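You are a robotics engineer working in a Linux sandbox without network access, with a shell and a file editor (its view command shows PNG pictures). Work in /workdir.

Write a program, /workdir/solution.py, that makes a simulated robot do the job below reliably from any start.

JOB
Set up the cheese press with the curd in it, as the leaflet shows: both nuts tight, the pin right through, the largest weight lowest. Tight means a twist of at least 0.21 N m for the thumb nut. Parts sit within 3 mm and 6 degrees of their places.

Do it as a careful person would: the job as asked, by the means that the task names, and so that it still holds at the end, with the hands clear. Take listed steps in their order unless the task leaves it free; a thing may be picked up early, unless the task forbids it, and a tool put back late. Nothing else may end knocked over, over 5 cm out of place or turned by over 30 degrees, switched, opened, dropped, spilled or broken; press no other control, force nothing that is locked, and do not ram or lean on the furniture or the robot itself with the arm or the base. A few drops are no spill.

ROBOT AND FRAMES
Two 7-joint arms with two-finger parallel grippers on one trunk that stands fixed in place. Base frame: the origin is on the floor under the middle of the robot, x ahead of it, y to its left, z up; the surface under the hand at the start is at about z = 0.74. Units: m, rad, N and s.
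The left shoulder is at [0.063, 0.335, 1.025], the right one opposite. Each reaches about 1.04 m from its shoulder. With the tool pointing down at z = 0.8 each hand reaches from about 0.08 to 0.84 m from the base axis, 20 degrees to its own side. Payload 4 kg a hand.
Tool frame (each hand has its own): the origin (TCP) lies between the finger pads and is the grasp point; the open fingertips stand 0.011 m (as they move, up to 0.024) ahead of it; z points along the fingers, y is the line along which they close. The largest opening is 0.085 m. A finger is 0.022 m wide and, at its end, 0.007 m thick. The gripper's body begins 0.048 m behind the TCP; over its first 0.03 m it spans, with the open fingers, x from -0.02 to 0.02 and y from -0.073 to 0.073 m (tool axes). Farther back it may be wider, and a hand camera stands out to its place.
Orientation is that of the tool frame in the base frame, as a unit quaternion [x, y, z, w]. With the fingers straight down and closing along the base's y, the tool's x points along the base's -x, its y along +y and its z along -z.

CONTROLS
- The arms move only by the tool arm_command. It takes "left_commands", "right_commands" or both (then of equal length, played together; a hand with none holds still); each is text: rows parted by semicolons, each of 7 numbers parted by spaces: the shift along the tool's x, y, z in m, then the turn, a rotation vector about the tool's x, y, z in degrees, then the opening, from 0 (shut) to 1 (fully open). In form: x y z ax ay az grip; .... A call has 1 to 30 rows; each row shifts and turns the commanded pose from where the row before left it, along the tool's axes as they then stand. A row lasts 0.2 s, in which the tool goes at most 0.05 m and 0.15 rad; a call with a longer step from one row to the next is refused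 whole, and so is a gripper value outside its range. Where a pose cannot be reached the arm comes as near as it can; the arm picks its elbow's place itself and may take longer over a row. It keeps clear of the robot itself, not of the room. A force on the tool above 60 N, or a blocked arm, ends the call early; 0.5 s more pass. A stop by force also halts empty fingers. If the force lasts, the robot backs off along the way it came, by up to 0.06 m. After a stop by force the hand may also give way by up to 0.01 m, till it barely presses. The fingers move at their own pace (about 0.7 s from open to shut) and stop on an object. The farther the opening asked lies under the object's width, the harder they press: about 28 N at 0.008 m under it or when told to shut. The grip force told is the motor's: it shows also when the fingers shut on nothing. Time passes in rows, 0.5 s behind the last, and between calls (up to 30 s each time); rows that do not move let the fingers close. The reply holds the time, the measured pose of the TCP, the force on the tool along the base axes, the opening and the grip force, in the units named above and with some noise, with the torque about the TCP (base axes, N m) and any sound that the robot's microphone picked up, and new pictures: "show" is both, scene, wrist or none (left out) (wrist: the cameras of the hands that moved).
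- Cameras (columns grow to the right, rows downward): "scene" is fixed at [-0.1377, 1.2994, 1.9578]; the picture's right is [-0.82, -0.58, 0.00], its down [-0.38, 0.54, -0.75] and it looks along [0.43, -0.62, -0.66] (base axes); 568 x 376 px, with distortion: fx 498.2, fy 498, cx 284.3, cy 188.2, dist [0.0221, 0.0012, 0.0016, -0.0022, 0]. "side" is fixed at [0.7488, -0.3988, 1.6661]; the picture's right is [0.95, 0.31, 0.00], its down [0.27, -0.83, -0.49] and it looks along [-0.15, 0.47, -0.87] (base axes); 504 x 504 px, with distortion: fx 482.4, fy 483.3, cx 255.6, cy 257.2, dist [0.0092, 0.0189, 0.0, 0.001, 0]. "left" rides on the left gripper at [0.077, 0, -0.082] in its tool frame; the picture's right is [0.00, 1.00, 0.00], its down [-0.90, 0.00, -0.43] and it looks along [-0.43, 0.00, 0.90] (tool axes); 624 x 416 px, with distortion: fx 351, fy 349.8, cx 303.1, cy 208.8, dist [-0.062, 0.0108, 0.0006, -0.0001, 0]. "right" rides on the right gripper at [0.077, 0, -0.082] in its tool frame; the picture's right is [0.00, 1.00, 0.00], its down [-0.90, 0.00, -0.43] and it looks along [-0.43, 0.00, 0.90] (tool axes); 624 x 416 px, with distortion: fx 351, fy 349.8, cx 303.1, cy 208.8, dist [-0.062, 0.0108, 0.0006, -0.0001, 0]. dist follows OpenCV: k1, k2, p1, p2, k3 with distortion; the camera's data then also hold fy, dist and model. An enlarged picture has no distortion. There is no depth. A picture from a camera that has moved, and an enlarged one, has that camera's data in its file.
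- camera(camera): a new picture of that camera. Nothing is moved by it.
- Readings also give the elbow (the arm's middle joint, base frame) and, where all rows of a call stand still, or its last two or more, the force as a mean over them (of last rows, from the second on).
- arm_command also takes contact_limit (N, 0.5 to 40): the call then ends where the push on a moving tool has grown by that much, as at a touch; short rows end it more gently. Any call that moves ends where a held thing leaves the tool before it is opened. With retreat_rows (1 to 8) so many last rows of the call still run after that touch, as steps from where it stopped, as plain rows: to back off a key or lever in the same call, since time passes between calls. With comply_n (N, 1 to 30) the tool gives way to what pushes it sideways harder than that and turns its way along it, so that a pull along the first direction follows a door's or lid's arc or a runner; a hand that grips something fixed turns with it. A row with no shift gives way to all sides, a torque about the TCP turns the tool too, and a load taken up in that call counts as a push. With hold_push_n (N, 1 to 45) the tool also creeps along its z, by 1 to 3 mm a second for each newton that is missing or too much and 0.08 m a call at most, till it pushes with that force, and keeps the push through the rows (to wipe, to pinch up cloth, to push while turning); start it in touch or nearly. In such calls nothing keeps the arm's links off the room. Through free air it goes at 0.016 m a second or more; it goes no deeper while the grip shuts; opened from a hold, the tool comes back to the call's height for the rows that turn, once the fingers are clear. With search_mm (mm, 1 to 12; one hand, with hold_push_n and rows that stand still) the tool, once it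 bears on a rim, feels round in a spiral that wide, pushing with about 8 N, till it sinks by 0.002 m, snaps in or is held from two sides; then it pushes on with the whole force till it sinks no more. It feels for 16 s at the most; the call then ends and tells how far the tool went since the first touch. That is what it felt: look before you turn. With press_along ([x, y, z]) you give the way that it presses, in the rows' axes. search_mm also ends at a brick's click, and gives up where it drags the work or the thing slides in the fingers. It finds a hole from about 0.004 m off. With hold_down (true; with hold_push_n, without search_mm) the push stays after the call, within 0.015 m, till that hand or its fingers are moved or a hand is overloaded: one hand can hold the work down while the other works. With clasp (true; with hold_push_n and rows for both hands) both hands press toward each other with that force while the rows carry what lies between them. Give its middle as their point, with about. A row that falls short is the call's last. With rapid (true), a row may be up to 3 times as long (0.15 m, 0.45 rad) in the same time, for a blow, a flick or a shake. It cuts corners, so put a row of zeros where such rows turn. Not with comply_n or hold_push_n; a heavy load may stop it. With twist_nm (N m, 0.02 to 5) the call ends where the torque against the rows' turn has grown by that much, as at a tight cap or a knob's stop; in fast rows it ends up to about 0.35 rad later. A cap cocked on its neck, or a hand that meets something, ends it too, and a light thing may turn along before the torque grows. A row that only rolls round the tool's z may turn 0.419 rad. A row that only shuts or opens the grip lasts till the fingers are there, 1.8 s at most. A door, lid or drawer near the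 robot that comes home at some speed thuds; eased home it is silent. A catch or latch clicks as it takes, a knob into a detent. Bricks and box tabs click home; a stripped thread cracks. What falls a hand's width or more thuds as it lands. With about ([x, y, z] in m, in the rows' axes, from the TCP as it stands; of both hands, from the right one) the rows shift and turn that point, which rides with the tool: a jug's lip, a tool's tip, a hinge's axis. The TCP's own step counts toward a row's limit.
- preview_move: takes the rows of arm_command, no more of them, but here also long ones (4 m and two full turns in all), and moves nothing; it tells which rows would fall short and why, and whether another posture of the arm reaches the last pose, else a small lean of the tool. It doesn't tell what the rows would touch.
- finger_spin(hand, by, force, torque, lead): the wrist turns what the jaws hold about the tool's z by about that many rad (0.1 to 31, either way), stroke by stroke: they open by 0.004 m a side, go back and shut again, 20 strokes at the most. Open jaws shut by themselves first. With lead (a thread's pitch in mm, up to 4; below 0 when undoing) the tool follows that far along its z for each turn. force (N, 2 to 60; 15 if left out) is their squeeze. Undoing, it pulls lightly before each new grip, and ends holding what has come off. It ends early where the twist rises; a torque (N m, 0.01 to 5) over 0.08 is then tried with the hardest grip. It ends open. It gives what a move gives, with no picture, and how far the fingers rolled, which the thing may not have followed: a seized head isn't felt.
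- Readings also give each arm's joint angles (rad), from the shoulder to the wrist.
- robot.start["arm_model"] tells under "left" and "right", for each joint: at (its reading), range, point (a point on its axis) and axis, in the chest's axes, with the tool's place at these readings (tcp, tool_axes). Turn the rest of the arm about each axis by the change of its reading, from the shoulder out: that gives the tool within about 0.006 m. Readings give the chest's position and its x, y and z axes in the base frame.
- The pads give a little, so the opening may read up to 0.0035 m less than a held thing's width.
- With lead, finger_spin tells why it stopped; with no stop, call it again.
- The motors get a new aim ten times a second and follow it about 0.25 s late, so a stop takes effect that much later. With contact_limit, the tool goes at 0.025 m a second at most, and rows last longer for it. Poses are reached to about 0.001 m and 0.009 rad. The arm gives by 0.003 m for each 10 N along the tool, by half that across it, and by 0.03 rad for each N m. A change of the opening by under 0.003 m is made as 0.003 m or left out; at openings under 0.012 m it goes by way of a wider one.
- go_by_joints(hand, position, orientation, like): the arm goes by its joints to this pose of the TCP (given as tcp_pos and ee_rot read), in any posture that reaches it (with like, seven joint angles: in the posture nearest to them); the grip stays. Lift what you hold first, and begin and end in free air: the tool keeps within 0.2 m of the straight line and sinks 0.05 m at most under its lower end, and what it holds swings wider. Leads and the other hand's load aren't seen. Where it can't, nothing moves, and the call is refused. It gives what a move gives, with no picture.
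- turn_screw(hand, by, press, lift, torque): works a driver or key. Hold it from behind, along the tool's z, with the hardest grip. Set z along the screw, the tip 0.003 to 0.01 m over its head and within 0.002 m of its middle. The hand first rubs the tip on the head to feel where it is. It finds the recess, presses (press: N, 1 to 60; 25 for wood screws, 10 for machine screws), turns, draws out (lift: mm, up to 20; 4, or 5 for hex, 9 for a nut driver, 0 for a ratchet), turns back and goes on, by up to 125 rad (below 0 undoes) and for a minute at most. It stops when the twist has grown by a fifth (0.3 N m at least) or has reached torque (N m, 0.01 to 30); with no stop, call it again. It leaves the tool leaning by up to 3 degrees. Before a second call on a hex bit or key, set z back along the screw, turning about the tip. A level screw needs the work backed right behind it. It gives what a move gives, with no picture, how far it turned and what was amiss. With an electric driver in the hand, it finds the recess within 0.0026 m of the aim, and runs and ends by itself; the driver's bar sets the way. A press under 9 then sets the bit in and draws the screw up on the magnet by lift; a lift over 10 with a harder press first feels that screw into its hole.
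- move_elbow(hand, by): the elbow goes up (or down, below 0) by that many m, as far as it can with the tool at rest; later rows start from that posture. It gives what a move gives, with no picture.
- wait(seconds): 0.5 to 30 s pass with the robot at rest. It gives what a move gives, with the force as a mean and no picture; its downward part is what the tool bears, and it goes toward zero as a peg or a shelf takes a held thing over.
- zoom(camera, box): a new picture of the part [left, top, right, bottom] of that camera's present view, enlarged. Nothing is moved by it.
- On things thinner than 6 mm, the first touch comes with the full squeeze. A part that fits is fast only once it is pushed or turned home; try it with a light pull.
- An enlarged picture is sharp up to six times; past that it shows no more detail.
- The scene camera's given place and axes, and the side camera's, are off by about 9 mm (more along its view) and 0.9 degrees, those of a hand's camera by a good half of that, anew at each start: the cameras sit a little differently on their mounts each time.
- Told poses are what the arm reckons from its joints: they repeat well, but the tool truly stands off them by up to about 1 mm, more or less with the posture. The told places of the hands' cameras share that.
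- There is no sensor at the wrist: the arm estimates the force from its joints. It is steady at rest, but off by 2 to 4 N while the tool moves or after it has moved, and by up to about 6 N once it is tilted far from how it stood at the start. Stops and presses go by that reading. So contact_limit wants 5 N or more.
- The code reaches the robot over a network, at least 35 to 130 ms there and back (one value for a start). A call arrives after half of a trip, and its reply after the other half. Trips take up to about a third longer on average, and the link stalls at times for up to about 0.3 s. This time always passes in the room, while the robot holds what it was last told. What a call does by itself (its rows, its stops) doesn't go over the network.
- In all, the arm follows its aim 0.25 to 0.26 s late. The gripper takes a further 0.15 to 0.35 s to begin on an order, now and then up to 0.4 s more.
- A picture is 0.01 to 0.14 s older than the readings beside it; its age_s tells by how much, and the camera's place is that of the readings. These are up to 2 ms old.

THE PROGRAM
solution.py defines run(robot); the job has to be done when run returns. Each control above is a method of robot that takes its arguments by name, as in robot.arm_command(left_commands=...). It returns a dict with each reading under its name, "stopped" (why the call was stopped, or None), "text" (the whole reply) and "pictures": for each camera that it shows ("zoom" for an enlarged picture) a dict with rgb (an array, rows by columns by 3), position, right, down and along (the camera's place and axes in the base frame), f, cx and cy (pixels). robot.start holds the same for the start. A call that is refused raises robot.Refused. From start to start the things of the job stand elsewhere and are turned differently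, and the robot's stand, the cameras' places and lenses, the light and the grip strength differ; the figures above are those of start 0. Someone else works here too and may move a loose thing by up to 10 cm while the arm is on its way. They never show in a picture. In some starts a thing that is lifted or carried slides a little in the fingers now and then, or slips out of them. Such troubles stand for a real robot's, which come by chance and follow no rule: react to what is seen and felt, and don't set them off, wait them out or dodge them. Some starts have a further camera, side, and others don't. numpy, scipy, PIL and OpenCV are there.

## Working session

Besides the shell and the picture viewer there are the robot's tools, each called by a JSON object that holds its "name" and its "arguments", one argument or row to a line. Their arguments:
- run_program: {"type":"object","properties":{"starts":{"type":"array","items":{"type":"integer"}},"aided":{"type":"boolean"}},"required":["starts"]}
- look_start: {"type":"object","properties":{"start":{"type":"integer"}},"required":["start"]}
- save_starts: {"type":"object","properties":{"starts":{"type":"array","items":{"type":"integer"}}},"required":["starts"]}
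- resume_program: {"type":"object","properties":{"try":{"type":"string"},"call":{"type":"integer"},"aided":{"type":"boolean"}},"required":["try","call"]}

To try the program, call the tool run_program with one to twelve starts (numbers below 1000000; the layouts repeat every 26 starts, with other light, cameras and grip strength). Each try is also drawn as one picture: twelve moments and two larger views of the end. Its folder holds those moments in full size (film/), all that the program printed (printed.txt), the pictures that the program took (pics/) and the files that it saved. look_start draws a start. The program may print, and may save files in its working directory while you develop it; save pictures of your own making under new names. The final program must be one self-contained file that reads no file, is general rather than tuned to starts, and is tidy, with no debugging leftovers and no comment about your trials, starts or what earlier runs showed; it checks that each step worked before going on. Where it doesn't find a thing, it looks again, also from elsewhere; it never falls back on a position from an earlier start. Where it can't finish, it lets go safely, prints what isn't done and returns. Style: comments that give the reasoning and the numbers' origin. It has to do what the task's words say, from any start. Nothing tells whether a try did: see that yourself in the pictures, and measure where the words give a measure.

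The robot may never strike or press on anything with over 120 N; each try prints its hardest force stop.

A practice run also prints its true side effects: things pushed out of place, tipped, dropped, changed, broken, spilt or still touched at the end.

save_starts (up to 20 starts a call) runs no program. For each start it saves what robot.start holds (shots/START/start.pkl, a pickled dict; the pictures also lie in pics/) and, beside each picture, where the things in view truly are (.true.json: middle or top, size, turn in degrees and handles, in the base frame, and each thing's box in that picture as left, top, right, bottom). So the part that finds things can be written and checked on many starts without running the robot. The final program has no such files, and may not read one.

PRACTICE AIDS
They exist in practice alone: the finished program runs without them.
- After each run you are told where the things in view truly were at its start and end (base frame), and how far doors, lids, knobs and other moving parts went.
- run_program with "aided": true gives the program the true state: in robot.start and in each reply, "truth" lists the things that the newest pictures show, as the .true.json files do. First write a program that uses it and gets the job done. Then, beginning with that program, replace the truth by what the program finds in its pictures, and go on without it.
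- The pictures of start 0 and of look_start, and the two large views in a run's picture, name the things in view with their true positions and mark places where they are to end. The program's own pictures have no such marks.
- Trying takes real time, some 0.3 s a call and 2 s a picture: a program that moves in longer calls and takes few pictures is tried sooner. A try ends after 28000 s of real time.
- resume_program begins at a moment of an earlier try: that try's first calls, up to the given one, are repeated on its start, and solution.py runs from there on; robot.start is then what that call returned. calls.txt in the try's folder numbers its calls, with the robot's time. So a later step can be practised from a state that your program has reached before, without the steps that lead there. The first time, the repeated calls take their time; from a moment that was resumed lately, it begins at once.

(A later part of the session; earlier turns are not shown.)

```bash
cd /workdir && cat src/60_bench.py
```

```text
# ---------------------------------------------------------------- the bench

AREA = ((0.28, -0.7), (1.15, 0.75))  # what of the table the arms can reach or come near
# Large things are sought first, since their edges would mislead the search for small ones.
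SOUGHT = ["base", "leaflet", "rail", "arm", "dish", "mould", "saucer", "curd", "follower", "holder", "large weight",
          "middle weight", "plunger", "first nut", "second nut", "small weight", "pin"]


def resting(name, turn=None, floor=TABLE):
    """The pose of a thing that lies turned on a level floor."""
    pose = frame(turn=turn)
    return shifted(pose, Z * (floor - apply(pose, SHAPES[name].wires)[:, 2].min()))


def lying(slope=0):
    """The turn that lays a round thing on its side, with its z rising by a slope in degrees."""
    return spin(Y * (90 - slope) * DEG)


# How else than upright a part may come to rest after a fall. The pin never stands.
TUMBLES = {
    "mould": [lying()],
    "curd": [lying()],
    "follower": [lying(), lying(-45), lying(-90)],
    "rail": [spin(X * roll * DEG) for roll in (-90, -45, 45, 90)],
    "first nut": [lying(), lying(-90)],
    "second nut": [lying(), lying(-90)],
    "plunger": [lying(7), lying(-90)],
    "arm": [spin(X * roll * DEG) @ spin(Z * math.copysign(2.5, roll) * DEG) for roll in (-106, -50, 50, 106)],
    "pin": [lying(slope) for slope in (10, 20, -12)],
}


def usual_rest(name):
    """How a thing lies when it is laid out."""
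    if name == "leaflet":
        return frame(Z * (TABLE + 11 * MM), spin(-Y * 55 * DEG))
    return resting(name, lying() if name == "pin" else None, TABLE + 5 * MM * (name == "curd"))  # on its saucer


def rests(name):
    """All ways in which a part may be lying: on the table, in its own stand, or on the base's board."""
    floors = [0, *{"curd": [5], "pin": [12.5]}.get(name, []), 20]
    propped = [lying(68)] if name in ROUND and SHAPES[name].half[0] > 15 * MM else []  # one side up on something
    turns = [usual_rest(name)[:3, :3], *TUMBLES.get(name, []), *propped]
    return [[resting(name, turn, TABLE + floor * MM) for floor in floors] for turn in turns]


def sliding(name, pose, shift, turn):
    """The freedom of a thing that stands on something level; one that lies or leans may also rise and dip."""
    shifts, turns = [X * shift, Y * shift], [] if name in ROUND and upright(pose) else [Z * turn]
    if name in PARTS and not upright(pose):
        shifts.append(Z * 3 * MM)
        turns.append(unit(np.cross(Z, pose[:3, 2])) * 6 * DEG)
    return Freedom(shifts, turns, SHAPES[name].middle)


class Bench:
    """The hands and what they know of the things on the table."""

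    def __init__(self, robot):
        self.robot, self.hands = robot, [Hand(robot, side) for side in ("left", "right")]
        self.poses = {}  # of all things that are not in a hand
        self.places = {}  # where those were last that are lost
        self.press = ["base"]  # what is put together so far and moves as one
        self.offsets = itertools.cycle([0 * X, 0.06 * (X + Y), 0.06 * (X - Y)])

    def others(self, *but):
        return [(SHAPES[name], pose) for name, pose in self.poses.items() if name not in but]

    # ------------------------------------------------------------ getting about

    def room(self, hand, tool, enough, floor=0.0, thicker=0):
        """How near the hand and its load would come to anything, or to a floor above the table."""
        others = [(TABLE_TOP[0], shifted(TABLE_TOP[1], floor * Z)), *self.others()]
        least = clearance(hand_shape(round(hand.width / MM), thicker), tool, others, enough)
        return min(least, clearance(hand.load[0], tool @ hand.load[1], others, enough)) if hand.load else least

    def travel(self, hand, goal, within=6 * MM):
        """Go to a pose straight up, across and straight down, no higher than it takes to pass everything."""
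        margin, thicker = 18 * MM, 12  # the hand's body is known less well than its pads and their load
        at, angle = hand.between(hand.pose, goal)
        count = math.ceil(max(gap(hand.pose, goal) / (0.028 if hand.load else 0.035), angle / 0.13, 1))
        poses = [at(k / count) for k in range(count + 1)]
        heights = np.array([pose[2, 3] for pose in poses])
        if hand.load:  # it is carried low, so that it cannot fall far
            heights[:] = heights.min()
        for k, pose in enumerate(poses):
            # What the empty hand is going for may have been moved, so it stays over the tallest loose thing.
            floor = 60 * MM * (not hand.load and min(gap(pose, hand.pose), gap(pose, goal)) > 0.08)
            while (room := self.room(hand, shifted(pose, Z * (heights[k] - pose[2, 3])), margin, floor, thicker)) < margin:
                heights[k] += max(margin - room, 8 * MM)
        heights = ndimage.maximum_filter1d(heights, 5)  # the lagging arm cuts corners, so it rises two rows early
        heights = np.minimum(np.maximum.accumulate(heights), np.maximum.accumulate(heights[::-1])[::-1])  # no dips
        stopped = hand.move(*(shifted(pose, Z * (height - pose[2, 3])) for pose, height in zip(poses, heights)), goal,
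                            step=0.048)
        trace("joints", "", hand, goal)
        if not stopped and gap(hand.pose, goal) > within:
            stopped = hand.move(goal)
        if stopped or gap(hand.pose, goal) > within:
            raise Trouble(f"the {hand.side} hand did not get through: {stopped or 'it fell short'}")

    def park(self, hand):
        if gap(hand.pose, hand.home) > 0.02:
            self.travel(hand, hand.home)

    def untwist(self, hand):
        """A leaning move may flip the wrist over, and later poses would then lie outside its joints' range."""
        if hand.joints[5] < 0:
            self.use(hand)
            # With the tool nearly in line with the forearm, high over the table, it hardly swings in flipping back.
            straight = frame(hand.shoulder + (0.64, 0, 0.1), pointing(spin(Y * 40 * DEG) @ X, 0))
            with contextlib.suppress(Trouble, self.robot.Refused):
                self.travel(hand, straight)
                hand.unwind(straight)

    def use(self, hand, hold=None):
        """One arm works at a time. Its fingers open as a hold needs it."""
        for other in self.hands:
            if other is not hand:
                self.park(other)
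        if hold:
            hand.hold = hold
            hand.grip(hold.opening)

    def vantage(self, hand, tool, marks):
        """A pose, turned like a tool pose, from which the camera sees most of some points close up."""
        best, best_score = None, -math.inf
        for distance, pitch, side in itertools.product((0.165, 0.2, 0.25, 0.3), (19, 10, 28), (0, -14, 14, -28, 28)):
            ray = unit([-math.tan(pitch * DEG), math.tan(side * DEG), 1])
            pose = frame(marks.mean(0) - tool[:3, :3] @ (hand.mount[:3, 3] + distance * ray), tool[:3, :3])
            handicap = distance + abs(pitch - 19) / 300 + abs(side) / 300
            if 1 - handicap < best_score or hand.strain(pose) == math.inf:
                continue
            screens = [*self.others(), (hand.fingers(), pose), *hand.carried(pose)]
            pixels = hand.pixels(pose, marks)[0]
            seen = in_sight(apply(pose, hand.mount[:3, 3]), marks + 3 * MM * Z, screens, MM)
            score = np.mean(seen & ((pixels > 20) & (pixels < hand.picture_size - 20)).all(1)) - handicap
            if score > best_score and self.room(hand, pose, 20 * MM) >= 20 * MM:
                best, best_score = pose, score
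        if best is None:
            raise Trouble(f"the {hand.side} camera has no place to look from")
        return best

    # ------------------------------------------------------------ finding things

    def overhead(self, hand, place, height, aim=0.0):
        """Bring the camera over a place, as nearly as is easy for the arm; aim raises the place in the picture."""
        def tool(pitch, rise):
            camera = frame(place + rise * np.array([math.tan(pitch), 0, 1]), spin(Y * (pitch + aim)) @ np.c_[-Y, -X, -Z])
            return camera @ inverse(hand.mount)

        self.use(hand)
        options = itertools.product(np.arange(-45, 26, 5) * DEG, height + np.arange(8) * 0.03)
        for option in sorted(options, key=lambda option: hand.strain(tool(*option)) + abs(option[0]) + 5 * option[1]):
            if hand.strain(tool(*option)) < math.inf and self.room(hand, tool(*option), 25 * MM) >= 25 * MM:
                return self.travel(hand, tool(*option), 25 * MM)
        raise Trouble(f"the {hand.side} camera cannot get over the table there")

    def sweep(self):
        """Eight pictures from 0.44 m up cover the table so that each place shows in several.

        Each sweep stands a little to the side of the last, to see behind things.
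        """
        views, offset = [], next(self.offsets)
        for hand in self.hands:
            side = np.sign(hand.shoulder[1])
            for x, y in ((0.47, 0.43), (0.73, 0.43), (0.73, 0.14), (0.47, 0.14)):
                self.overhead(hand, np.array([x, side * y + 0.03, TABLE]) + offset, 0.44)
                views.append(hand.picture())
        return views

    def around(self, place, height, reach):
        """Three pictures of a place from different sides, far enough apart to tell heights."""
        hand = min(self.hands, key=lambda hand: np.linalg.norm(hand.shoulder[:2] - place[:2]))
        views = []
        for x, y in ((0, -1), (-1, 0), (0, 1)):
            self.overhead(hand, place + np.array([x, y, 0]) * height / 3.5, height, (10 + 14 * x) * DEG)
            views.append(hand.look(place[None], reach))
        return views

    def match(self, name, views, guess, shift=8 * MM):
        """The best fit of a thing to pictures near a guess."""
        shape, known = SHAPES[name], self.others(name)
        fit = locate([(view, shape) for view in views], guess, sliding(name, guess, shift, 3 * DEG), known, 2)
        return rate(views, shape, fit.pose, known)

    def askew(self, name, views, guess):
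        """The best fit near a guess for a part that may be propped up on something in any way."""
        shape, known = SHAPES[name], self.others(name)
        levers = np.sqrt(shape.half @ shape.half - shape.half ** 2)
        angles = np.minimum(14 * MM / levers, 22 * DEG)  # no corner moves by more than 14 mm
        fit = Fit(guess, 0.0, 0)
        for _ in range(2):
            turns = (fit.pose[:3, :3] * angles).T[:2 if name in ROUND - {"pin"} else 3]  # the pin's head has flats
            free = Freedom([X * 6 * MM, Y * 6 * MM, Z * 10 * MM], turns, shape.middle)
            pose = locate([(view, shape) for view in views], fit.pose, free, known).pose
            fit = best_of([rate(views, shape, pose, known), fit])
        return fit

    def find(self, name, views, ways, place=None, reach=0.0, tries=10):
        """For each way of lying, given as some poses, a thing's best fit to pictures; near a place if there is one."""
        views = [unexplained(view, self.others(name)) for view in views]
        area = np.array(AREA if place is None else (place[:2] - reach, place[:2] + reach))
        if name == "pin" and (head := red_spot(views)) is not None:
            area = np.array((head[:2] - 0.04, head[:2] + 0.04))
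        if name == "leaflet":  # it stands behind the base
            area[0, 0] = self.poses["base"][0, 3] + 0.1
        fits = []
        for way in ways:
            guesses = [guess for rest in way
                       for guess in votes(views, SHAPES[name], rest, area, name in ROUND and upright(rest), tries)]
            if name == "pin":  # its head, which gets the most votes, looks the same from either end
                guesses += [turned(guess, Z * math.pi, apply(guess, -9 * MM * Z)) for guess in guesses]
            fits += [best_of(self.match(name, views, guess) for guess in guesses)] if guesses else []
        return fits

    def survey(self):
        """Find everything. What is plain to see comes first; once known, it no longer misleads the search."""
        views = self.sweep()
        for enough, tries in ((0.6, 5), (0.5, 10), (0.35, 25)):
            if enough < 0.6 and "base" not in self.poses:
                views += self.sweep()
            for name in SOUGHT:
                if name not in self.poses and (name != "leaflet" or "base" in self.poses):
                    fit = best_of(self.find(name, views, [[usual_rest(name)]], tries=tries))
                    trace("survey", name, fit)
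                    if fit.support > enough:
                        self.poses[name] = fit.pose
        if "base" not in self.poses:
            raise Trouble("the base is nowhere to be seen")
        # Whatever lies between the things is sure to be table.
        self.table = Delaunay(np.vstack([apply(pose, shape.wires)[:, :2] for shape, pose in self.others()]))

    def close_up(self, name, rough):
        """See from close by just how a part lies: flat, or askew on something else. Tell whether it is there."""
        shape = SHAPES[name]
        place, size = apply(rough, shape.middle), shape.half.max()
        views = self.around(place, 0.17 + size, 0.04 + size)
        flat = [self.match(name, views, fit.pose, 2 * MM) for fit in self.find(name, views, rests(name), place, 0.04, 3)]
        askew = [self.askew(name, views, pose) for pose in (rough, *(fit.pose for fit in flat))]
        [trace("survey", name, fit) for fit in flat + askew]
        # More freedom always fits a little better. A wrong pose that hides a part of the outline may fit as well as
        # the true one, so what counts is the length that lies on edges beyond the third that does so by chance.
        fits = [*flat, *(fit._replace(support=fit.support - 0.08) for fit in askew)]
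        evidence, fit = max(((fit.seen * (fit.support - 0.33), fit) for fit in fits), key=lambda pair: pair[0])
        [trace("measure", name, fit, rough, view, self.others(name)) for view in views]
        # A true fit has a support of 0.55 to 0.9, one on the table's edge or on a like part up to 0.4.
        if fit.support < 0.45 or evidence < 30:
            return False
        self.poses[name] = fit.pose
        if gap(fit.pose, self.seat(name)) < 15 * MM:  # whether it is seated shows best in one picture with its seat
            with contextlib.suppress(Trouble):
                self.measure(PARTS[name].on, views, 6 * MM, 2 * DEG)
        return True

    def seek(self, name, place=None):
        """Find a part anew: round a place if there is one, else on the whole table."""
        seat = self.seat(name)
        # It may be on its seat after all, and the pin may hang in its hole at any depth.
        seats = [seat @ frame(-back * MM * Z) for back in range(0, 40 if name == "pin" else 1, 12)]
        for near in (place, None)[place is None:]:
            with contextlib.suppress(Trouble):
                views = self.sweep() if near is None else self.around(np.array([*near[:2], TABLE]), 0.36, 0.2)
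                fits = [*self.find(name, views, rests(name), near, 0.2, 6), *(self.match(name, views, pose) for pose in seats)]
                tried = []
                for fit in sorted(fits, key=lambda fit: -fit.support):
                    trace("survey", name, fit)
                    middle = apply(fit.pose, SHAPES[name].middle)
                    if fit.support > 0.22 and all(np.linalg.norm(middle - other) > 0.03 for other in tried):
                        tried.append(middle)
                        with contextlib.suppress(Trouble):
                            if self.close_up(name, fit.pose):
                                return
        raise Trouble(f"the {name} is nowhere to be seen")

    def seat(self, name):
        return self.poses[PARTS[name].on] @ PARTS[name].seat

    def refit(self, name, views, shift, turn=5 * DEG, extra=()):
        """A thing's pose as close pictures show it near where it should be, or None."""
        pose = self.poses[name]
        fit = locate([(view, SHAPES[name]) for view in views], pose, sliding(name, pose, shift, turn),
                     [*self.others(name), *extra])
        trace("measure", name, fit, pose, views[-1], [*self.others(name), *extra])
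        return fit.pose if fit.support > 0.45 and fit.seen >= 25 else None

    def measure(self, name, *arguments):
        """Correct a thing's pose by close pictures."""
        pose = self.refit(name, *arguments)
        if pose is None:
            raise Trouble(f"the {name} is not where it was")
        self.put(name, pose)

    def put(self, name, pose):
        """Note where a thing is. The parts of the press move together, but the arm has play in its fork."""
        if name in self.press:
            change = pose @ inverse(self.poses[name])
            moved = self.press[self.press.index(name) if name == "arm" else 0:]
            self.poses.update({other: change @ self.poses[other] for other in moved})
        self.poses[name] = pose
```

```bash
cd /workdir && cat src/70_job.py src/80_run.py
```

```text
# ---------------------------------------------------------------- the job

def keep_turn(name, pose, like):
    """The pose among those that look the same which is turned most like another."""
    if name not in ROUND:
        return pose
    change = pose[:3, :3].T @ like[:3, :3]
    return pose @ level(0, math.atan2(change[1, 0] - change[0, 1], change[0, 0] + change[1, 1]))


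def stops(bench, name, turn, room=30 * MM):
    """Free places on the table, in the middle of the arms' reach, where a part can be set down turned like so."""
    shape, others = SHAPES[name], bench.others(name)
    rest = resting(name, turn)
    rest = shifted(rest, -apply(rest, shape.middle) * [1, 1, 0])
    middle = np.array([0.5, bench.poses["base"][1, 3]])
    places = sorted(itertools.product(np.arange(0.4, 0.66, 0.02), np.arange(-0.4, 0.52, 0.02)),
                    key=lambda place: np.linalg.norm(place - middle))
    for yaw in [0] if name in ROUND and upright(rest) else np.arange(12) * 30 * DEG:
        for place in places:
            pose = level([*place, 0], yaw) @ rest
            if (bench.table.find_simplex(apply(pose, shape.wires[::5])[:, :2]) >= 0).all() \
                    and clearance(shape, pose, others, room) >= room:
                yield pose
                break


def plan(bench, name):
    """The grip for a part's next move, and whether that move ends on its seat."""
    start, goals = bench.poses[name], alike(name, bench.seat(name))
    grip = functools.partial(best_grip, bench.hands, name, [TABLE_TOP, *bench.others(name)])
    direct = best = grip(start, goals, True)
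    limit = direct.cost - 5  # setting it down on the way has to be worth the trouble

    def by_way_of(turn, room, onward):
        nonlocal best, limit
        for stop in stops(bench, name, turn, room) if limit > 0 else ():
            second = onward(stop)
            first = second.hand and grip(start, alike(name, stop), False, limit - second.cost)
            if first and first.hand:
                best, limit = first, first.cost + second.cost

    def to_seat(stop):
        return grip(stop, goals, True, limit)

    def to_its_feet(stop):
        heading = 0 if name in ROUND else yaw_of(stop)
        return grip(stop, alike(name, level(stop[:3, 3] * [1, 1, 0], heading) @ usual_rest(name)), False, limit)

    for room in (30 * MM, 60 * MM, 90 * MM):  # a leaning hand needs more room
        if room == 30 * MM or not best.hand:
            by_way_of(usual_rest(name)[:3, :3], room, to_seat)
    # One move turns a part by little more than a right angle, and only where there is room. So one that
    # is upside down or hemmed in is first laid on its side in the open.
    seatable = best.hand or any(to_seat(stop).hand for stop in stops(bench, name, usual_rest(name)[:3, :3]))
    for room in (60 * MM, 30 * MM):
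        if seatable and not best.hand and name in TUMBLES:
            sides = [turn for turn in TUMBLES[name] if abs(turn[2, 2]) < 0.5]
            by_way_of(max(sides, key=lambda turn: turn[2] @ start[2, :3]), room, to_its_feet)
    if not best.hand:
        raise Trouble(f"neither hand can get at the {name}")
    return best, best is direct


def in_hand(hand, name, view, others):
    """Measure how a part lies between the pads; it can slide along them and swing about the closing line."""
    shape, held = hand.load
    tool = hand.pose
    pivot = apply(inverse(held), Z * (fingertip(hand.width) - 5 * MM))
    x, y, z = tool[:3, :3].T
    rocking = [x * DEG] if name in ("dish", "curd", "plunger") else []  # on the others it would not show
    slight = Freedom([x * MM, y * MM, z * MM], [y * DEG, *rocking], pivot)
    wide = Freedom([x * 8 * MM, z * 8 * MM], [y * 14 * DEG], pivot)
    fit = refine([(view, shape)], tool @ held, slight, others, (6, 4, 3, 2, 1.5, 1.2))
    slid = refine([(view, shape)], locate([(view, shape)], tool @ held, wide, others).pose, slight, others)
    fit = slid if slid.support > fit.support + 0.08 else fit
    trace("held", name, fit, tool @ held, view, others, tool)
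    if fit.support < 0.4:
        raise Trouble(f"the {name} is not seen between the fingers")
    hand.load = (shape, inverse(tool) @ fit.pose)


def pick(bench, name, grip):
    hand, hold, shape = grip.hand, grip.hold, SHAPES[name]
    views = []

    def tool():
        return keep_turn(name, bench.poses[name], grip.take) @ inverse(grip.held)

    def look(shift):
        views.append(hand.look(apply(bench.poses[name], shape.wires[::5]), shift))
        # One picture does for a thing that stands on the table, since its height is known.
        bench.measure(name, views[-1:] if upright(bench.poses[name]) else views, shift)

    bench.use(hand, hold)
    points = apply(bench.poses[name], shape.wires[::3])
    bench.travel(hand, bench.vantage(hand, tool(), points[points[:, 2] > points[:, 2].mean()]))
    look(10 * MM)
    above = 22 * MM
    while bench.room(hand, shifted(tool(), above * Z), 12 * MM) < 12 * MM and above < 80 * MM:
        above += 4 * MM
    bench.travel(hand, shifted(tool(), above * Z))
    look(4 * MM)
    if hand.move(shifted(tool(), (above - 6 * MM) * Z), tool(), step=4 * MM, contact_limit=7):
        raise Trouble(f"the fingers met something beside the {name}")
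    hand.settle(tool(), 0.8 * MM)
    trace("at", name, hand, tool())
    hand.origin = keep_turn(name, bench.poses[name], grip.take)
    held = inverse(hand.pose) @ hand.origin
    held[1, 3] = grip.held[1, 3]  # the pads centre it
    if name == "curd":
        # 7 mm of squash take about 3 N: enough to carry it and well under the 7 N that dent it.
        hand.grip(hold.width - 7 * MM)
        hand.note(hand.robot.wait(seconds=1.5))
        shape = curd_shape(hand.width / MM + 1.3)
    else:
        hand.grip(hold.width - 12 * MM)
    trace("shut", name, hand, tool())
    if not hand.holding() or name != "curd" and not -3.5 * MM < hand.width - hold.width < 2.5 * MM:
        raise Trouble(f"the fingers did not close on the {name}")
    hand.load = (shape, held)
    del bench.poses[name]
    in_its_hole = name == "pin" and gap(hand.origin, bench.seat(name)) < PARTS[name].depth
    out = -PARTS[name].depth * bench.seat(name)[:3, 2] if in_its_hole else 25 * MM * Z
    if hand.move(shifted(hand.pose, out), step=8 * MM):
        raise Trouble(f"the {name} did not come free: {hand.reply['stopped']}")


def let_go(bench, name, hand):
    bench.poses[name] = hand.pose @ hand.load[1]
    hand.load = None
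    hand.grip(hand.hold.opening)


def slide_in(hand, goal, way, sway=0 * X):
    """Go on to a pose with care, slowest at first and at last; tell how far short of it a touch came.

    Swaying over the first millimetres finds an opening that has no chamfer.
    """
    length = (goal[:3, 3] - hand.pose[:3, 3]) @ way
    gone, poses = 0.0, []
    while gone < length:
        swaying = sway.any() and gone < 8 * MM
        gone = min(gone + (0.5 if swaying else 2 if gone < 9 * MM or gone > length - 7 * MM else 5) * MM, length)
        poses.append(shifted(goal, (gone - length) * way + swaying * math.cos(len(poses) * math.pi / 2) * sway))
    hand.play(poses + [goal], contact_limit=7)
    return (goal[:3, 3] - hand.pose[:3, 3]) @ way


def set_down(bench, name, hand, pose):
    """Stand a part on the table. If it is not seen in the hand, the touch alone finds the table."""
    bench.travel(hand, shifted(pose, 25 * MM * Z) @ inverse(hand.load[1]))
    with contextlib.suppress(Trouble):
        in_hand(hand, name, hand.look(apply(hand.pose @ hand.load[1], hand.load[0].wires[::5]), 8 * MM), bench.others())
    hand.move(shifted(pose, 14 * MM * Z) @ inverse(hand.load[1]), step=6 * MM, contact_limit=7)
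    slide_in(hand, shifted(pose, -MM * Z) @ inverse(hand.load[1]), -Z)
    let_go(bench, name, hand)
    bench.poses[name] = pose


def arm_gap(bench, view, extra=()):
    """How far the arm stands before its seat, from a close picture of the fork, in which it can slide and swing."""
    seat = bench.seat("arm")
    free = Freedom([seat[:3, 0] * 7 * MM, seat[:3, 1] * MM], [Z * 4 * DEG])
    fit = locate([(view, SHAPES["arm"])], seat, free, [*bench.others("arm"), *extra])
    trace("measure", "arm", fit, seat, view, [*bench.others("arm"), *extra])
    trace("text", "arm", "gap %.1f" % ((fit.pose - seat)[:3, 3] @ seat[:3, 0] / MM))
    return (fit.pose - seat)[:3, 3] @ seat[:3, 0] if fit.support > 0.45 else math.inf


def feed(bench, hand, tool):
    """Push the pin through the fork's holes and the arm's eye; tell whether it went. tool gives its pose at a depth.

    The loose press gives way at 3 N, too little to be felt, so it is looked at every 7 mm. The fingers may
    hide the fork, but the board shows round them.
    """
    def board():
        return bench.refit("base", [hand.picture()], 8 * MM, 3 * DEG, hand.carried())

    start, known, first = bench.seat("pin"), bench.poses["base"], board()
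    for _ in range(8):
        back = (tool(0) - hand.pose)[:3, 3] @ start[:3, 2]
        if back < 14 * MM:  # the shaft is in the last hole
            return True
        hand.move(tool(back - 7 * MM), step=2 * MM, contact_limit=7)
        if first is not None and (pose := board()) is not None:
            bench.put("base", pose @ inverse(first) @ known)
        trace("text", "pin", "back %.1f" % (back / MM), "gave", np.round((bench.seat("pin") - start)[:3, 3] / MM, 1), hand.force)
        if gap(bench.seat("pin"), start) > 7 * MM:
            break
    return False


def put_in(bench, name, grip, nudge):
    """Bring a held part onto its seat, aiming a nudge beside it, and let go; where it sticks, keep hold."""
    hand, part = grip.hand, PARTS[name]

    def seat():
        return keep_turn(name, bench.seat(name), grip.put)

    def way():
        return seat()[:3, :3] @ part.way

    def tool(back):
        return shifted(seat(), -back * way()) @ inverse(hand.load[1])

    def look(*points):
        view = hand.look(np.vstack([apply(hand.pose @ hand.load[1], hand.load[0].wires[::5]), *points]), 8 * MM)
        in_hand(hand, name, view, bench.others())
        return view

    marks = apply(bench.poses[part.on], part.marks)
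    bench.travel(hand, bench.vantage(hand, tool(0), marks))
    view = look(marks)
    bench.measure(part.on, [view], 6 * MM, 3 * DEG, hand.carried())
    if name == "pin" and arm_gap(bench, view, hand.carried()) > 2 * MM:  # the tip would miss the eye's chamfer at 3 mm
        bench.press.remove("arm")
        raise Trouble("the arm has moved in its fork")
    # The arm has 0.4 mm to the fork's back wall, so it goes in 3 mm before it and is drawn back later.
    x, y = seat()[:3, :2].T * MM
    ahead, sway, slack = (3 * x, 1.3 * y, 8 * MM) if name == "arm" else (0 * x, 0 * y, 2.3 * MM)
    aside = ahead + nudge[0] * x + nudge[1] * y
    bench.travel(hand, shifted(tool(part.depth + 12 * MM), aside))
    look()
    over = shifted(tool(part.depth + 4 * MM), aside)
    hand.move(over, step=4 * MM)
    hand.settle(over, points=apply(hand.load[1] @ inverse(part.seat), part.marks))
    trace("over", name, hand, over)
    short = math.inf
    if name != "pin" or feed(bench, hand, lambda back: shifted(tool(back), aside)):
        goal = shifted(tool(part.early or -1 * MM), aside)
        short = slide_in(hand, goal, way(), sway)
        trace("in", name, hand, goal, short)
        with contextlib.suppress(Trouble):  # it may have slid in the pads instead of going in
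            look()
    trace("true", name, hand, tool(0))
    if max(short, (tool(part.early)[:3, 3] - hand.pose[:3, 3]) @ way()) - MM > slack:
        print(f"the {name} stuck short of its seat")
        hand.move(shifted(over, -8 * MM * way()), step=8 * MM)
        return False
    let_go(bench, name, hand)
    bench.poses[name] = shifted(seat(), ahead)
    return True


def inspect(bench, name, hand):
    """Make sure that a part stands on its seat, by one picture of both from over the opened fingers."""
    part, shape = PARTS[name], SHAPES[name]
    hand.move(shifted(hand.pose, 45 * MM * Z), step=0.015)
    marks = apply(bench.poses[part.on], part.marks)
    view = hand.look(np.vstack([apply(bench.poses[name], shape.wires[::5]), marks]), 8 * MM)
    host, pose = bench.refit(part.on, [view], 3 * MM, 2 * DEG), bench.refit(name, [view], 5 * MM, 2 * DEG)
    if pose is None:
        raise Trouble(f"the {name} is not seen on its seat")
    off = pose[:3, 3] - (bench.seat(name) if host is None else host @ part.seat)[:3, 3]
    trace("text", name, "off seat", np.round(off @ bench.poses["base"][:3, :3] / MM, 1))
    if np.linalg.norm(off) > 3.2 * MM:
        raise Trouble(f"the {name} stands {np.linalg.norm(off) / MM:.0f} mm off its seat")


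def draw_back(bench):
    """Take the arm where it has settled on the plunger and slide it to the fork's back wall, in line with the holes."""
    grip = best_grip(bench.hands, "arm", [TABLE_TOP, *bench.others("arm")], bench.seat("arm"), [bench.seat("arm")], True)
    hand = grip.hand
    if not hand:
        raise Trouble("neither hand can get at the arm")

    def tool(ahead, above=0.0):
        return bench.seat("arm") @ frame((ahead, 0, above)) @ inverse(grip.held)

    bench.use(hand, grip.hold)
    for _ in range(4):
        marks = apply(bench.poses["rail"], PARTS["arm"].marks)
        bench.travel(hand, bench.vantage(hand, tool(0), marks))
        view = hand.look(marks, 15 * MM)
        bench.measure("rail", [view], 6 * MM, 3 * DEG)
        ahead = arm_gap(bench, view)
        if ahead < MM:
            return
        if ahead == math.inf:
            break
        bench.travel(hand, tool(ahead, 22 * MM))
        if hand.move(tool(ahead, 12 * MM), tool(ahead), step=8 * MM, contact_limit=7):
            raise Trouble("the fingers met something beside the arm")
        hand.grip(0)
        goal = hand.pose @ inverse(tool(ahead)) @ tool(-0.4 * MM, 0.5 * MM)
        hand.move(goal, step=MM)
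        hand.settle(goal)
        hand.grip(hand.hold.opening)
    raise Trouble("the arm does not lie at the back of its fork")


def seated(bench, name, pose):
    """Whether a part is at its seat, a nut at least on its stud or the arm in its fork."""
    error = inverse(keep_turn(name, bench.seat(name), pose)) @ pose
    sag, rise = 6 * MM * ("weight" in name), THREAD * ("nut" in name)  # the curd gives under the weights
    wide = 7 * MM if name == "arm" or "nut" in name else 2.5 * MM
    return (np.linalg.norm(error[:2, 3]) < wide and -sag - 2.5 * MM < error[2, 3] < rise + 2.5 * MM
            and np.linalg.norm(turn_of(error)) < 5 * DEG)


def advance(bench, name):
    """Do the next move of a part: to a better place on the table, or onto its seat, where it joins the press."""
    hand = None
    if name == "pin" and not bench.close_up(name, bench.poses[name]):  # too thin to be made out from high up
        raise Trouble("the pin is not where it was")
    if not seated(bench, name, bench.poses[name]):
        grip, direct = plan(bench, name)
        trace("plan", name, grip, direct)
        hand = grip.hand
        pick(bench, name, grip)
        if not direct:
            return set_down(bench, name, hand, grip.put)
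        if not any(put_in(bench, name, grip, nudge) for nudge in ((0, 0), (0, 0), (1, 1), (-1, -1))):
            raise Trouble(f"the {name} does not go in")
    if "nut" in name:  # one that was found on its stud may be a millimetre lower than it looks
        hand = screw_down(bench, name, THREAD if hand else (bench.poses[name] - bench.seat(name))[2, 3] - MM)
    if name == "arm":
        draw_back(bench)
    elif hand:
        inspect(bench, name, hand)
    bench.poses[name] = bench.seat(name)
    bench.press.append(name)


def free_hands(bench, name):
    """Leave both hands empty and clear of the work."""
    for hand in bench.hands:
        if hand.load and hand.holding():
            # It goes back where it came from, unless that was on top of something.
            back = hand.origin
            if apply(back, SHAPES[name].wires)[:, 2].min() > TABLE + 8 * MM:
                back = min(stops(bench, name, back[:3, :3]), default=back,
                           key=lambda stop: np.linalg.norm(turn_of(keep_turn(name, stop, back) @ inverse(back))))
            with contextlib.suppress(Trouble):
                set_down(bench, name, hand, keep_turn(name, back, hand.origin))
        if hand.load:
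            let_go(bench, name, hand)
        if hand.hold and bench.room(hand, hand.pose, 15 * MM) < 15 * MM:
            hand.grip(max(hand.hold.opening, hand.opening))
            hand.move(shifted(hand.pose, 45 * MM * Z), step=0.015)


def review(bench):
    """See whether the press has moved and whether the part put in last is still on its seat."""
    base, last = bench.poses["base"], bench.press[-1]
    views = bench.around(apply(base, 0.03 * Z), 0.34, 0.2)
    pose = bench.refit("base", views, 15 * MM, 6 * DEG)
    if pose is None:
        fit = best_of(bench.find("base", views, [[usual_rest("base")]], base[:3, 3], 0.15))
        pose = fit.pose if fit.support > 0.4 else base
    bench.put("base", pose)
    if last != "base" and bench.match(last, views, bench.poses[last], 5 * MM).support < 0.3:
        bench.press.remove(last)
        bench.places[last] = bench.poses.pop(last)[:3, 3]


def assemble(bench):
    """Put the parts in by the leaflet's order, taking up each anew after whatever goes wrong."""
    moves = collections.Counter()
    while name := next((name for name in PARTS if name not in bench.press), None):
        moves[name] += 1
        if moves[name] > 8:
            raise Trouble(f"the {name} could not be put in")
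        trace("step", name, bench)
        try:
            for hand in bench.hands:
                bench.untwist(hand)
            if name not in bench.poses:
                bench.seek(name, bench.places.get(name))
            advance(bench, name)
            if "nut" in name and name in bench.press:  # the base may have turned a little with it
                review(bench)
        except (Trouble, bench.robot.Refused) as trouble:
            print(f"{trouble}; looking again")
            free_hands(bench, name)
            if name in bench.poses and name not in bench.press:
                bench.places[name] = apply(bench.poses.pop(name), SHAPES[name].middle)
            with contextlib.suppress(Trouble):
                review(bench)


def begin(bench):
    for hand in bench.hands:
        calibrated = hand.calibrate()
        hand.move(shifted(hand.pose, 0.05 * Z))
        with contextlib.suppress(bench.robot.Refused):
            hand.unwind(hand.home)
        if not (calibrated or hand.calibrate()):  # now against another background
            raise Trouble(f"the {hand.side} camera does not show its fingers")
    bench.survey()
    # The nuts are alike, so each goes to the nearer stud.
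    nuts = [name for name in PARTS if "nut" in name and name in bench.poses]
    poses = min(itertools.permutations(bench.poses[name] for name in nuts),
                key=lambda poses: sum(gap(bench.seat(name), pose) ** 2 for name, pose in zip(nuts, poses)))
    bench.poses.update(zip(nuts, poses))
def run(robot):
    bench = Bench(robot)
    try:
        begin(bench)
        assemble(bench)
    except (Trouble, robot.Refused) as trouble:
        print(f"{trouble}; not done: {', '.join(name for name in PARTS if name not in bench.press)}")
    else:
        print("the cheese press is set up")
    for hand in bench.hands:
        with contextlib.suppress(Trouble, robot.Refused):
            bench.park(hand)
```

```bash
cd /workdir && cat src/40_hand.py src/65_nuts.py
```

```text
# ---------------------------------------------------------------- hands

OPEN = 85 * MM
UPPER_ARM, FOREARM, WRIST = 0.421, 0.314, 0.31  # from the arm model; WRIST is from the wrist's centre to the TCP
LONGEST_STRETCH = 0.724  # shoulder to wrist; 11 mm short of the straight arm
LARGEST_BEND = 112 * DEG  # the wrist bends 117 degrees
LARGEST_ROLL = 160 * DEG  # the last joint turns 175 degrees either way

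Posture = collections.namedtuple("Posture", "stretch heading lean elbow bend roll")


class Trouble(Exception):
    """A step did not go as it should."""


def fingertip(width):
    """How far the fingertips stand ahead of the TCP: the pads swing on links of 57 mm."""
    return math.sqrt((57.15 * MM) ** 2 - (width / 2 - 4.9 * MM) ** 2) - 32.5 * MM


@functools.lru_cache(maxsize=None)
def hand_shape(opening, margin, whole=True):
    """The hand in its tool frame at an opening in mm, or only what stands before its own camera.

    The margin thickens all but the pads, whose place is known best.
    """
    shape = Shape(5)
    half, tip = opening / 2, fingertip(opening * MM) / MM

    def block(xs, ys, zs):
        shape.box(*((min(span) - margin, max(span) + margin) for span in (xs, ys, zs)))

    # The linkage widens from just behind the pad to its knuckle.
    heel, knuckle = np.array([half + 32, tip - 40]), np.array([63 + opening / 7.5, -58 - opening / 4])
    for side in (-1, 1):
        shape.box((-11, 11), (side * half, side * (half + 7.5)), (tip - 38, tip))
        shape.box((-8, 8), (side * (half + 7), side * (half + 13.5)), (tip - 38, tip - 5))
        block((-14, 14), (side * (half + margin), side * (half + 22)), (tip - 50, tip - 34))
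        for k in range(3):
            z = (heel + (knuckle - heel) * k / 3)[1]
            y = max((heel + (knuckle - heel) * (k + 1) / 3)[0], heel[0])
            block((-19, 19), (side * (half * (2 - k) / 3 + margin), side * y), (-100, z))
    block((-30, 30), (-42, 42), (-100, -48))  # palm
    if whole:
        block((-38, 38), (-38, 38), (-200, -100))  # wrist
        block((-54, -30), (-20, 20), (-122, -83))  # plug
        block((38, 99), (-16, 16), (-124, -80))  # camera on its stalk
        block((34, 77), (-48, 48), (-171, -137))  # bar on the wrist
    return shape


def pad_edges():
    """The edges of the open pads that the hand's own camera sees sharply (mm, tool frame)."""
    shape = Shape(0.5)
    for side in (-1, 1):
        def at(x, y, z):
            return x, side * (42.55 + y), 10 + z

        shape.box((-11, 11), (side * 42.55, side * 49.55), (-27, 7), edges=False)
        for y in (0.98, 6.05):
            shape.line(at(12.1, y, -36), at(12.1, y, -5))
        shape.line(at(12.1, 1.5, -37.8), at(12.1, 7, -37.8)).line(at(9.5, 1.5, -0.66), at(9.5, 7, -0.66))
        shape.line(at(-11, 0, -35), at(-11, 0, -5)).line(at(-7, -0.13, 0), at(7, -0.13, 0))
    return shape


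def pointing(along, heading):
    """Orientation of a tool along a direction: leaned there from straight down with its x at a heading."""
    axis = np.cross(-Z, along)
    lean = spin(axis * math.atan2(np.linalg.norm(axis), -along[2]) / max(np.linalg.norm(axis), 1e-9))
    return lean @ spin(Z * heading) @ np.diag([1.0, -1.0, -1.0])


def camera_pose(picture):
    u, _, vt = np.linalg.svd(np.c_[picture["right"], picture["down"], picture["along"]])
    return frame(picture["position"], u @ vt)


class Hand:
    """One arm with its gripper and its camera."""

    def __init__(self, robot, side):
        self.robot, self.side = robot, side
        self.note(robot.start)
        model = robot.start["arm_model"][side]
        chest = frame(robot.start["chest position"], np.array(robot.start["chest axes"]).T)
        self.shoulder = apply(chest, [*model["point"][0][:2], model["point"][1][2]])
        self.heading_sign = np.sign(model["axis"][0][2])  # the arms are mirror images
        self.roll_sign = np.sign(np.dot(model["axis"][6], model["tool_axes"][2]))
        outward = np.sign(self.shoulder[1])
        self.home = frame(self.shoulder + (0.38, outward * 0.21, 0.03), pointing(-Z, outward * 0.4))  # out of the way
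        self.lens = robot.start["pictures"][side]
        self.picture_size = np.array(self.lens["rgb"].shape[1::-1])
        self.told_mount = inverse(self.pose) @ camera_pose(self.lens)
        self.mount = self.told_mount
        self.opening = min(self.width, OPEN)  # what the fingers were last told
        self.load = None  # shape and pose in the tool frame of what they hold
        self.hold = self.origin = None  # how they took it, and from where

    def note(self, reply):
        def reading(name):
            return np.array(reply[f"{self.side}_{name}"], float)

        self.reply = reply
        self.pose = frame(reading("tcp_pos"), Rotation.from_quat(reading("ee_rot")).as_matrix())
        self.force, self.torque = reading("ft_force"), reading("wrist_torque")
        self.width, self.squeeze = float(reading("gripper_width")), float(reading("grasp_force"))
        self.joints = reading("joint angles")

    def holding(self):
        """Empty fingers reach the opening asked without any force, or press on each other."""
        return self.squeeze > 0.8 and self.width > MM

    def carried(self, tool=None):
        """The load, if there is one, as a shape and its pose in the room."""
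        return [(self.load[0], (self.pose if tool is None else tool) @ self.load[1])] if self.load else []

    # ------------------------------------------------------------ reach

    def posture(self, pose):
        """What a tool pose asks of this arm with its elbow up.

        heading is that of the wrist from the shoulder and lean that of the upper arm from the vertical.
        The roll is zero with the camera on the side away from the shoulder.
        """
        along = pose[:3, 2]
        reach = pose[:3, 3] - WRIST * along - self.shoulder
        stretch, heading = np.linalg.norm(reach), math.atan2(reach[1], reach[0])
        rise = math.asin(reach[2] / stretch)
        at_shoulder, at_wrist = (math.acos(np.clip((a * a + stretch ** 2 - b * b) / (2 * a * stretch), -1, 1))
                                 for a, b in ((UPPER_ARM, FOREARM), (FOREARM, UPPER_ARM)))
        forearm = spin(Z * heading) @ [math.cos(rise - at_wrist), 0, math.sin(rise - at_wrist)]
        return Posture(stretch, heading, math.pi / 2 - rise - at_shoulder, at_shoulder + at_wrist,
                       math.acos(forearm @ along), yaw_of(pointing(along, heading).T @ pose[:3, :3]))

    def strain(self, pose):
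        """What a pose costs this arm; infinite where it is out of reach.

        With the upper arm upright the first and third joints line up, and the shoulder may flip over.
        """
        stretch, _, lean, _, bend, roll = self.posture(pose)
        if not 0.31 < stretch < LONGEST_STRETCH or lean < 5 * DEG or bend > LARGEST_BEND or abs(roll) > LARGEST_ROLL:
            return math.inf
        excess = [(stretch - 0.69) / 0.02, (0.38 - stretch) / 0.03, (20 * DEG - lean) / (10 * DEG),
                  (abs(roll) - 120 * DEG) / (30 * DEG)]
        return float(np.sum(np.maximum(excess, 0) ** 2))

    def between(self, start, goal):
        """The tool's pose at a share of the way; it swings round the side on which the last joint can follow."""
        change = goal[:3, :3] @ start[:3, :3].T
        swing = math.atan2(change[1, 0] - change[0, 1], change[0, 0] + change[1, 1])
        if abs(swing) > 20 * DEG:
            joint = self.roll_sign * self.joints[6]
            before, after = self.posture(start), self.posture(goal)
            roll = before.roll
            if gap(start, self.pose) < 0.3 and abs(roll) > 130 * DEG:
                roll = joint + wrap(roll - joint)
            expected = after.heading - before.heading - (after.roll - roll)
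            swing = expected + wrap(swing - expected)
        rest = turn_of(start[:3, :3].T @ spin(-Z * swing) @ goal[:3, :3])

        def at(share):
            return frame(start[:3, 3] + share * (goal[:3, 3] - start[:3, 3]),
                         spin(Z * swing * share) @ start[:3, :3] @ spin(rest * share))

        return at, abs(swing) + np.linalg.norm(rest)

    # ------------------------------------------------------------ moves

    def play(self, items, start=None, **options):
        """Send a row for each pose or opening; tell why the robot stopped, if it did.

        Rows are steps from the arm's last aim. Reckoned from where the tool truly is, they make up for
        what it fell short; reckoned from the last aim, given as start, they keep a push as it is.
        """
        rows, last = [], self.pose if start is None else start
        for item in items:
            pose, self.opening = (item, self.opening) if np.ndim(item) else (last, item)
            step, last = inverse(last) @ pose, pose
            rows.append(" ".join(f"{v:.6f}" for v in (*step[:3, 3], *turn_of(step) / DEG, self.opening / OPEN)))
        for first in range(0, len(rows), 30):
            self.note(self.robot.arm_command(**{f"{self.side}_commands": "; ".join(rows[first:first + 30])}, **options))
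            if self.load and not self.holding():
                raise Trouble(f"the {self.side} hand lost what it held")
            if self.reply["stopped"]:
                break
        return self.reply["stopped"]

    def move(self, *goals, step=0.04, **options):
        """Go through poses in rows of at most step; a last still row lets the lagging arm catch up."""
        poses = [self.pose]
        for goal in goals:
            at, angle = self.between(poses[-1], goal)
            count = math.ceil(max(gap(poses[-1], goal) / step, angle / 0.14, 1))
            poses += [at((k + 1) / count) for k in range(count)]
        return self.play(poses[1:] + poses[-1:], **options)

    def unwind(self, goal):
        """Go to a pose in free air by the joints, ending with the elbow up and the shoulder untwisted."""
        _, heading, lean, elbow, bend, roll = self.posture(goal)
        like = [self.heading_sign * heading, lean, 0, elbow, 0, bend, self.roll_sign * roll]
        self.note(self.robot.go_by_joints(hand=self.side, position=goal[:3, 3].tolist(), like=[float(v) for v in like],
                                          orientation=Rotation.from_matrix(goal[:3, :3]).as_quat().tolist()))

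    def settle(self, goal, within=0.4 * MM, points=((0, 0, 0),)):
        """Friction leaves the joints up to a millimetre short; asking again for the rest makes that up.

        What counts is how far some points of the tool frame stand off across the tool.
        """
        for _ in range(4):
            if np.linalg.norm((apply(inverse(goal) @ self.pose, points) - points)[:, :2], axis=1).max() < within:
                break
            self.move(goal)

    def grip(self, opening):
        """A row that only moves the fingers lasts until they are there."""
        self.play([min(max(opening, 0), OPEN)])

    # ------------------------------------------------------------ camera

    def fingers(self):
        return hand_shape(round(self.width / MM), 1, False)

    def view(self, picture):
        view = View(picture, self.pose @ self.mount)
        view.screens.append((self.fingers(), self.pose))
        return view

    def pixels(self, tool, points):
        """Where points would show in the plain picture from a tool pose, and their pixels per metre."""
        local = apply(inverse(tool @ self.mount), points)
        scale = self.lens["f"] / np.maximum(local[:, 2:], 0.02)
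        return [self.lens["cx"], self.lens["cy"]] + local[:, :2] * scale, scale

    def picture(self):
        return self.view(self.robot.camera(camera=self.side)["pictures"][self.side])

    def enlarged(self, box):
        return self.robot.zoom(camera=self.side, box=[int(v) for v in box])["pictures"]["zoom"]

    def look(self, points, margin):
        """A picture enlarged on these points and a margin round them."""
        pixels, scale = self.pixels(self.pose, points)
        size = self.picture_size
        low, high = np.clip([(pixels - margin * scale).min(0), (pixels + margin * scale).max(0)], 0, size)
        span = size * max(((high - low) / size).max(), 1 / 6)
        corner = np.clip((low + high - span) / 2, 0, size - span)
        return self.view(self.enlarged([*corner, *(corner + span)]))

    def calibrate(self):
        """The camera sits some millimetres off its told place; the open pads in its picture show how."""
        if self.width < OPEN - MM:
            self.grip(OPEN)
        size = np.tile(self.picture_size, 2)
        boxes = [(0.06, 0.615, 0.445, 1), (0.53, 0.615, 0.915, 1)]
        sights = [(View(self.enlarged(size * box), self.told_mount), pad_edges()) for box in boxes]
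        # The error scatters by about 3 mm across the view and 7 mm along it; four times that is searched.
        right, down, along = self.told_mount[:3, :3].T * MM
        rough, fine = Freedom([12 * right, 12 * down, 5 * along]), Freedom(np.eye(3) * 2 * MM, np.eye(3) * 0.02)

        def best(guesses):
            fits = (refine(sights, guess, fine, (), (8, 6, 4, 3, 2, 2, 1.5, 1, 1)) for guess in guesses)
            return max(fits, key=lambda fit: fit.support * fit.seen)

        fit = best(locate(sights, frame(depth * along), rough).pose for depth in range(-28, 29, 7))
        # The pads tell a roll about the view least well, so that is tried both ways.
        fit = best(turned(fit.pose, unit(along) * roll * DEG, fit.pose[:3, 3]) for roll in (0, -0.5, 0.5))
        self.mount = inverse(fit.pose) @ self.told_mount
        return fit.support > 0.6
# ---------------------------------------------------------------- the nuts

PITCH = 1.25 * MM
TIGHT = 0.25  # N m; the 0.21 asked for with a margin
THREAD = 7 * MM  # a nut slips over its stud until it is this far over the rail


def strokes(bench, name):
    """The hand, its pose in the nut's frame and the span of turns in which it can work the nut best."""
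    hold, seat = PARTS[name].holds[0], bench.seat(name)
    others, step = [TABLE_TOP, *bench.others(name)], 7.5 * DEG
    options = []
    for lean in hold.leans:
        tool = pinch(hold, hold.spots[0], lean, 1)
        poses = [seat @ level(0, k * step) @ tool for k in range(48)]
        crowded = np.array([crowding(pose, hold.opening, others) for pose in poses])
        for hand in bench.hands:
            costs = np.tile(crowded + [effort(hand, pose, 0.01 * Z)[0] for pose in poses], 2)
            # A stroke just over a multiple of 45 degrees loses that excess when the pads next meet the flats.
            for first, count in itertools.product(range(48), range(4, 25, 2)):
                # Short strokes take longer, and so does bringing the other hand.
                cost = costs[first:first + count + 1].max() + 32 / count + bool(lean) + (gap(hand.pose, seat) > 0.1)
                options.append((cost, hand, tool, first * step, count * step))
    cost, *best = min(options, key=lambda option: option[0])
    if cost == math.inf:
        raise Trouble(f"neither hand can turn the {name}")
    return best


def screw_down(bench, name, free):
    """Turn a nut down in strokes until the pads are forced over its corners; free is how far it surely runs freely.

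    That takes about 0.013 N m for each newton of the grip, which has 20 N at least.
    """
    hand, tool, low, span = strokes(bench, name)
    hold, seat = PARTS[name].holds[0], bench.seat(name)
    trace("text", name, hand.side, 'lean %.0f span %.0f' % (math.acos(-tool[2, 2]) / DEG, span / DEG))
    # A row that only rolls the tool may turn three times as far as any other.
    plumb = tool[2, 2] < -0.9999
    stride = 0.41 if plumb else 0.14
    # A light push makes the thread catch. The firm one, about 10 N, keeps the loose base from turning along.
    shut, light, firm = hold.width - 12 * MM, 2.4 * MM, 8 * MM

    def at(turn, down=0.0):
        return shifted(seat, -down * Z) @ level(0, low + span - turn) @ tool

    def arc(start, end, down=0.0):
        return [at(turn, down) for turn in np.linspace(start, end, math.ceil(abs(end - start) / stride) + 1)[1:]]

    def play(start, *items):
        if hand.play([*items, items[-1]], start):
            raise Trouble(f"turning the {name} was stopped: {hand.reply['stopped']}")

    def crept(height):
        """How far the nut is seen to have moved. An arm that pushes down also presses sideways, and the base creeps."""
        bench.poses[name] = expected = shifted(seat, aside + height * Z)
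        seen = bench.refit(name, [hand.look(apply(expected, hold.spots), 25 * MM)], 7 * MM)
        return aside if seen is None else (seen - seat)[:3, 3] * [1, 1, 0]

    def take(down, far):
        """Shut on the nut and push. If it has crept far, draw it back, which takes the firm push."""
        if np.linalg.norm(aside) < far:
            return [at(0), shut, at(0, down)]
        return [shifted(at(0), aside), shut, shifted(at(0, firm), aside), at(0, firm), at(0, firm), at(0, down)]

    aside = (bench.poses[name] - seat)[:3, 3] * [1, 1, 0]
    bench.use(hand, hold)
    bench.travel(hand, shifted(at(0, -25 * MM), aside))
    hand.move(shifted(at(0), aside), step=8 * MM)
    lead = PITCH * span / (2 * math.pi)
    for stroke in range(int(free / lead)):
        look = stroke % (5 if plumb else 2) == 1
        aside = crept(free - stroke * lead) if look else aside
        play(None, *take(light, 4 * MM if look else math.inf), *arc(0, span, light), hold.opening, at(span), *arc(span, 0))
    # The head has eight flats, so the jaws widen by 2 mm every 45 degrees once it stands fast.
    turns = np.linspace(0, span, round(span / (12 * DEG)) + 1)
    slips, twists, tight = 0, [], False
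    for _ in range(int(8 * math.pi / span)):
        aside = crept(0)
        play(None, *take(firm, 0))
        if abs(hand.width - hold.width) > 4 * MM:
            raise Trouble(f"the {name} is not on its stud")
        widths = [hand.width]
        o = []  # trace(
        for before, turn in zip(turns, turns[1:]):
            play(at(before, firm), *arc(before, turn, firm))
            o.append(f'{hand.torque[2]:.2f}/{hand.width / MM:.1f}/{hand.force[2]:.0f}')  # trace(
            twists.append(hand.torque[2])
            widths.append(hand.width)
            if hand.width - min(widths) > 0.6 * MM:  # two steps of the reading
                slips, widths = slips + 1, [hand.width]
            # The torque reading has an offset and scatters by 0.05 N m; the low readings tell the offset.
            twist = np.mean(sorted(twists)[-2:]) - np.percentile(twists, 30)
            tight = slips >= 2 and twist > TIGHT
            if tight:
                break
        trace("text", name, *o, f'sq {hand.squeeze:.0f} twist {twist:.2f} slips {slips}')
        play(at(turn, firm), at(turn, light), hold.opening, at(turn))
        if tight:
            return hand
        play(at(turn), *arc(turn, 0))
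    raise Trouble(f"the {name} does not get tight")
```

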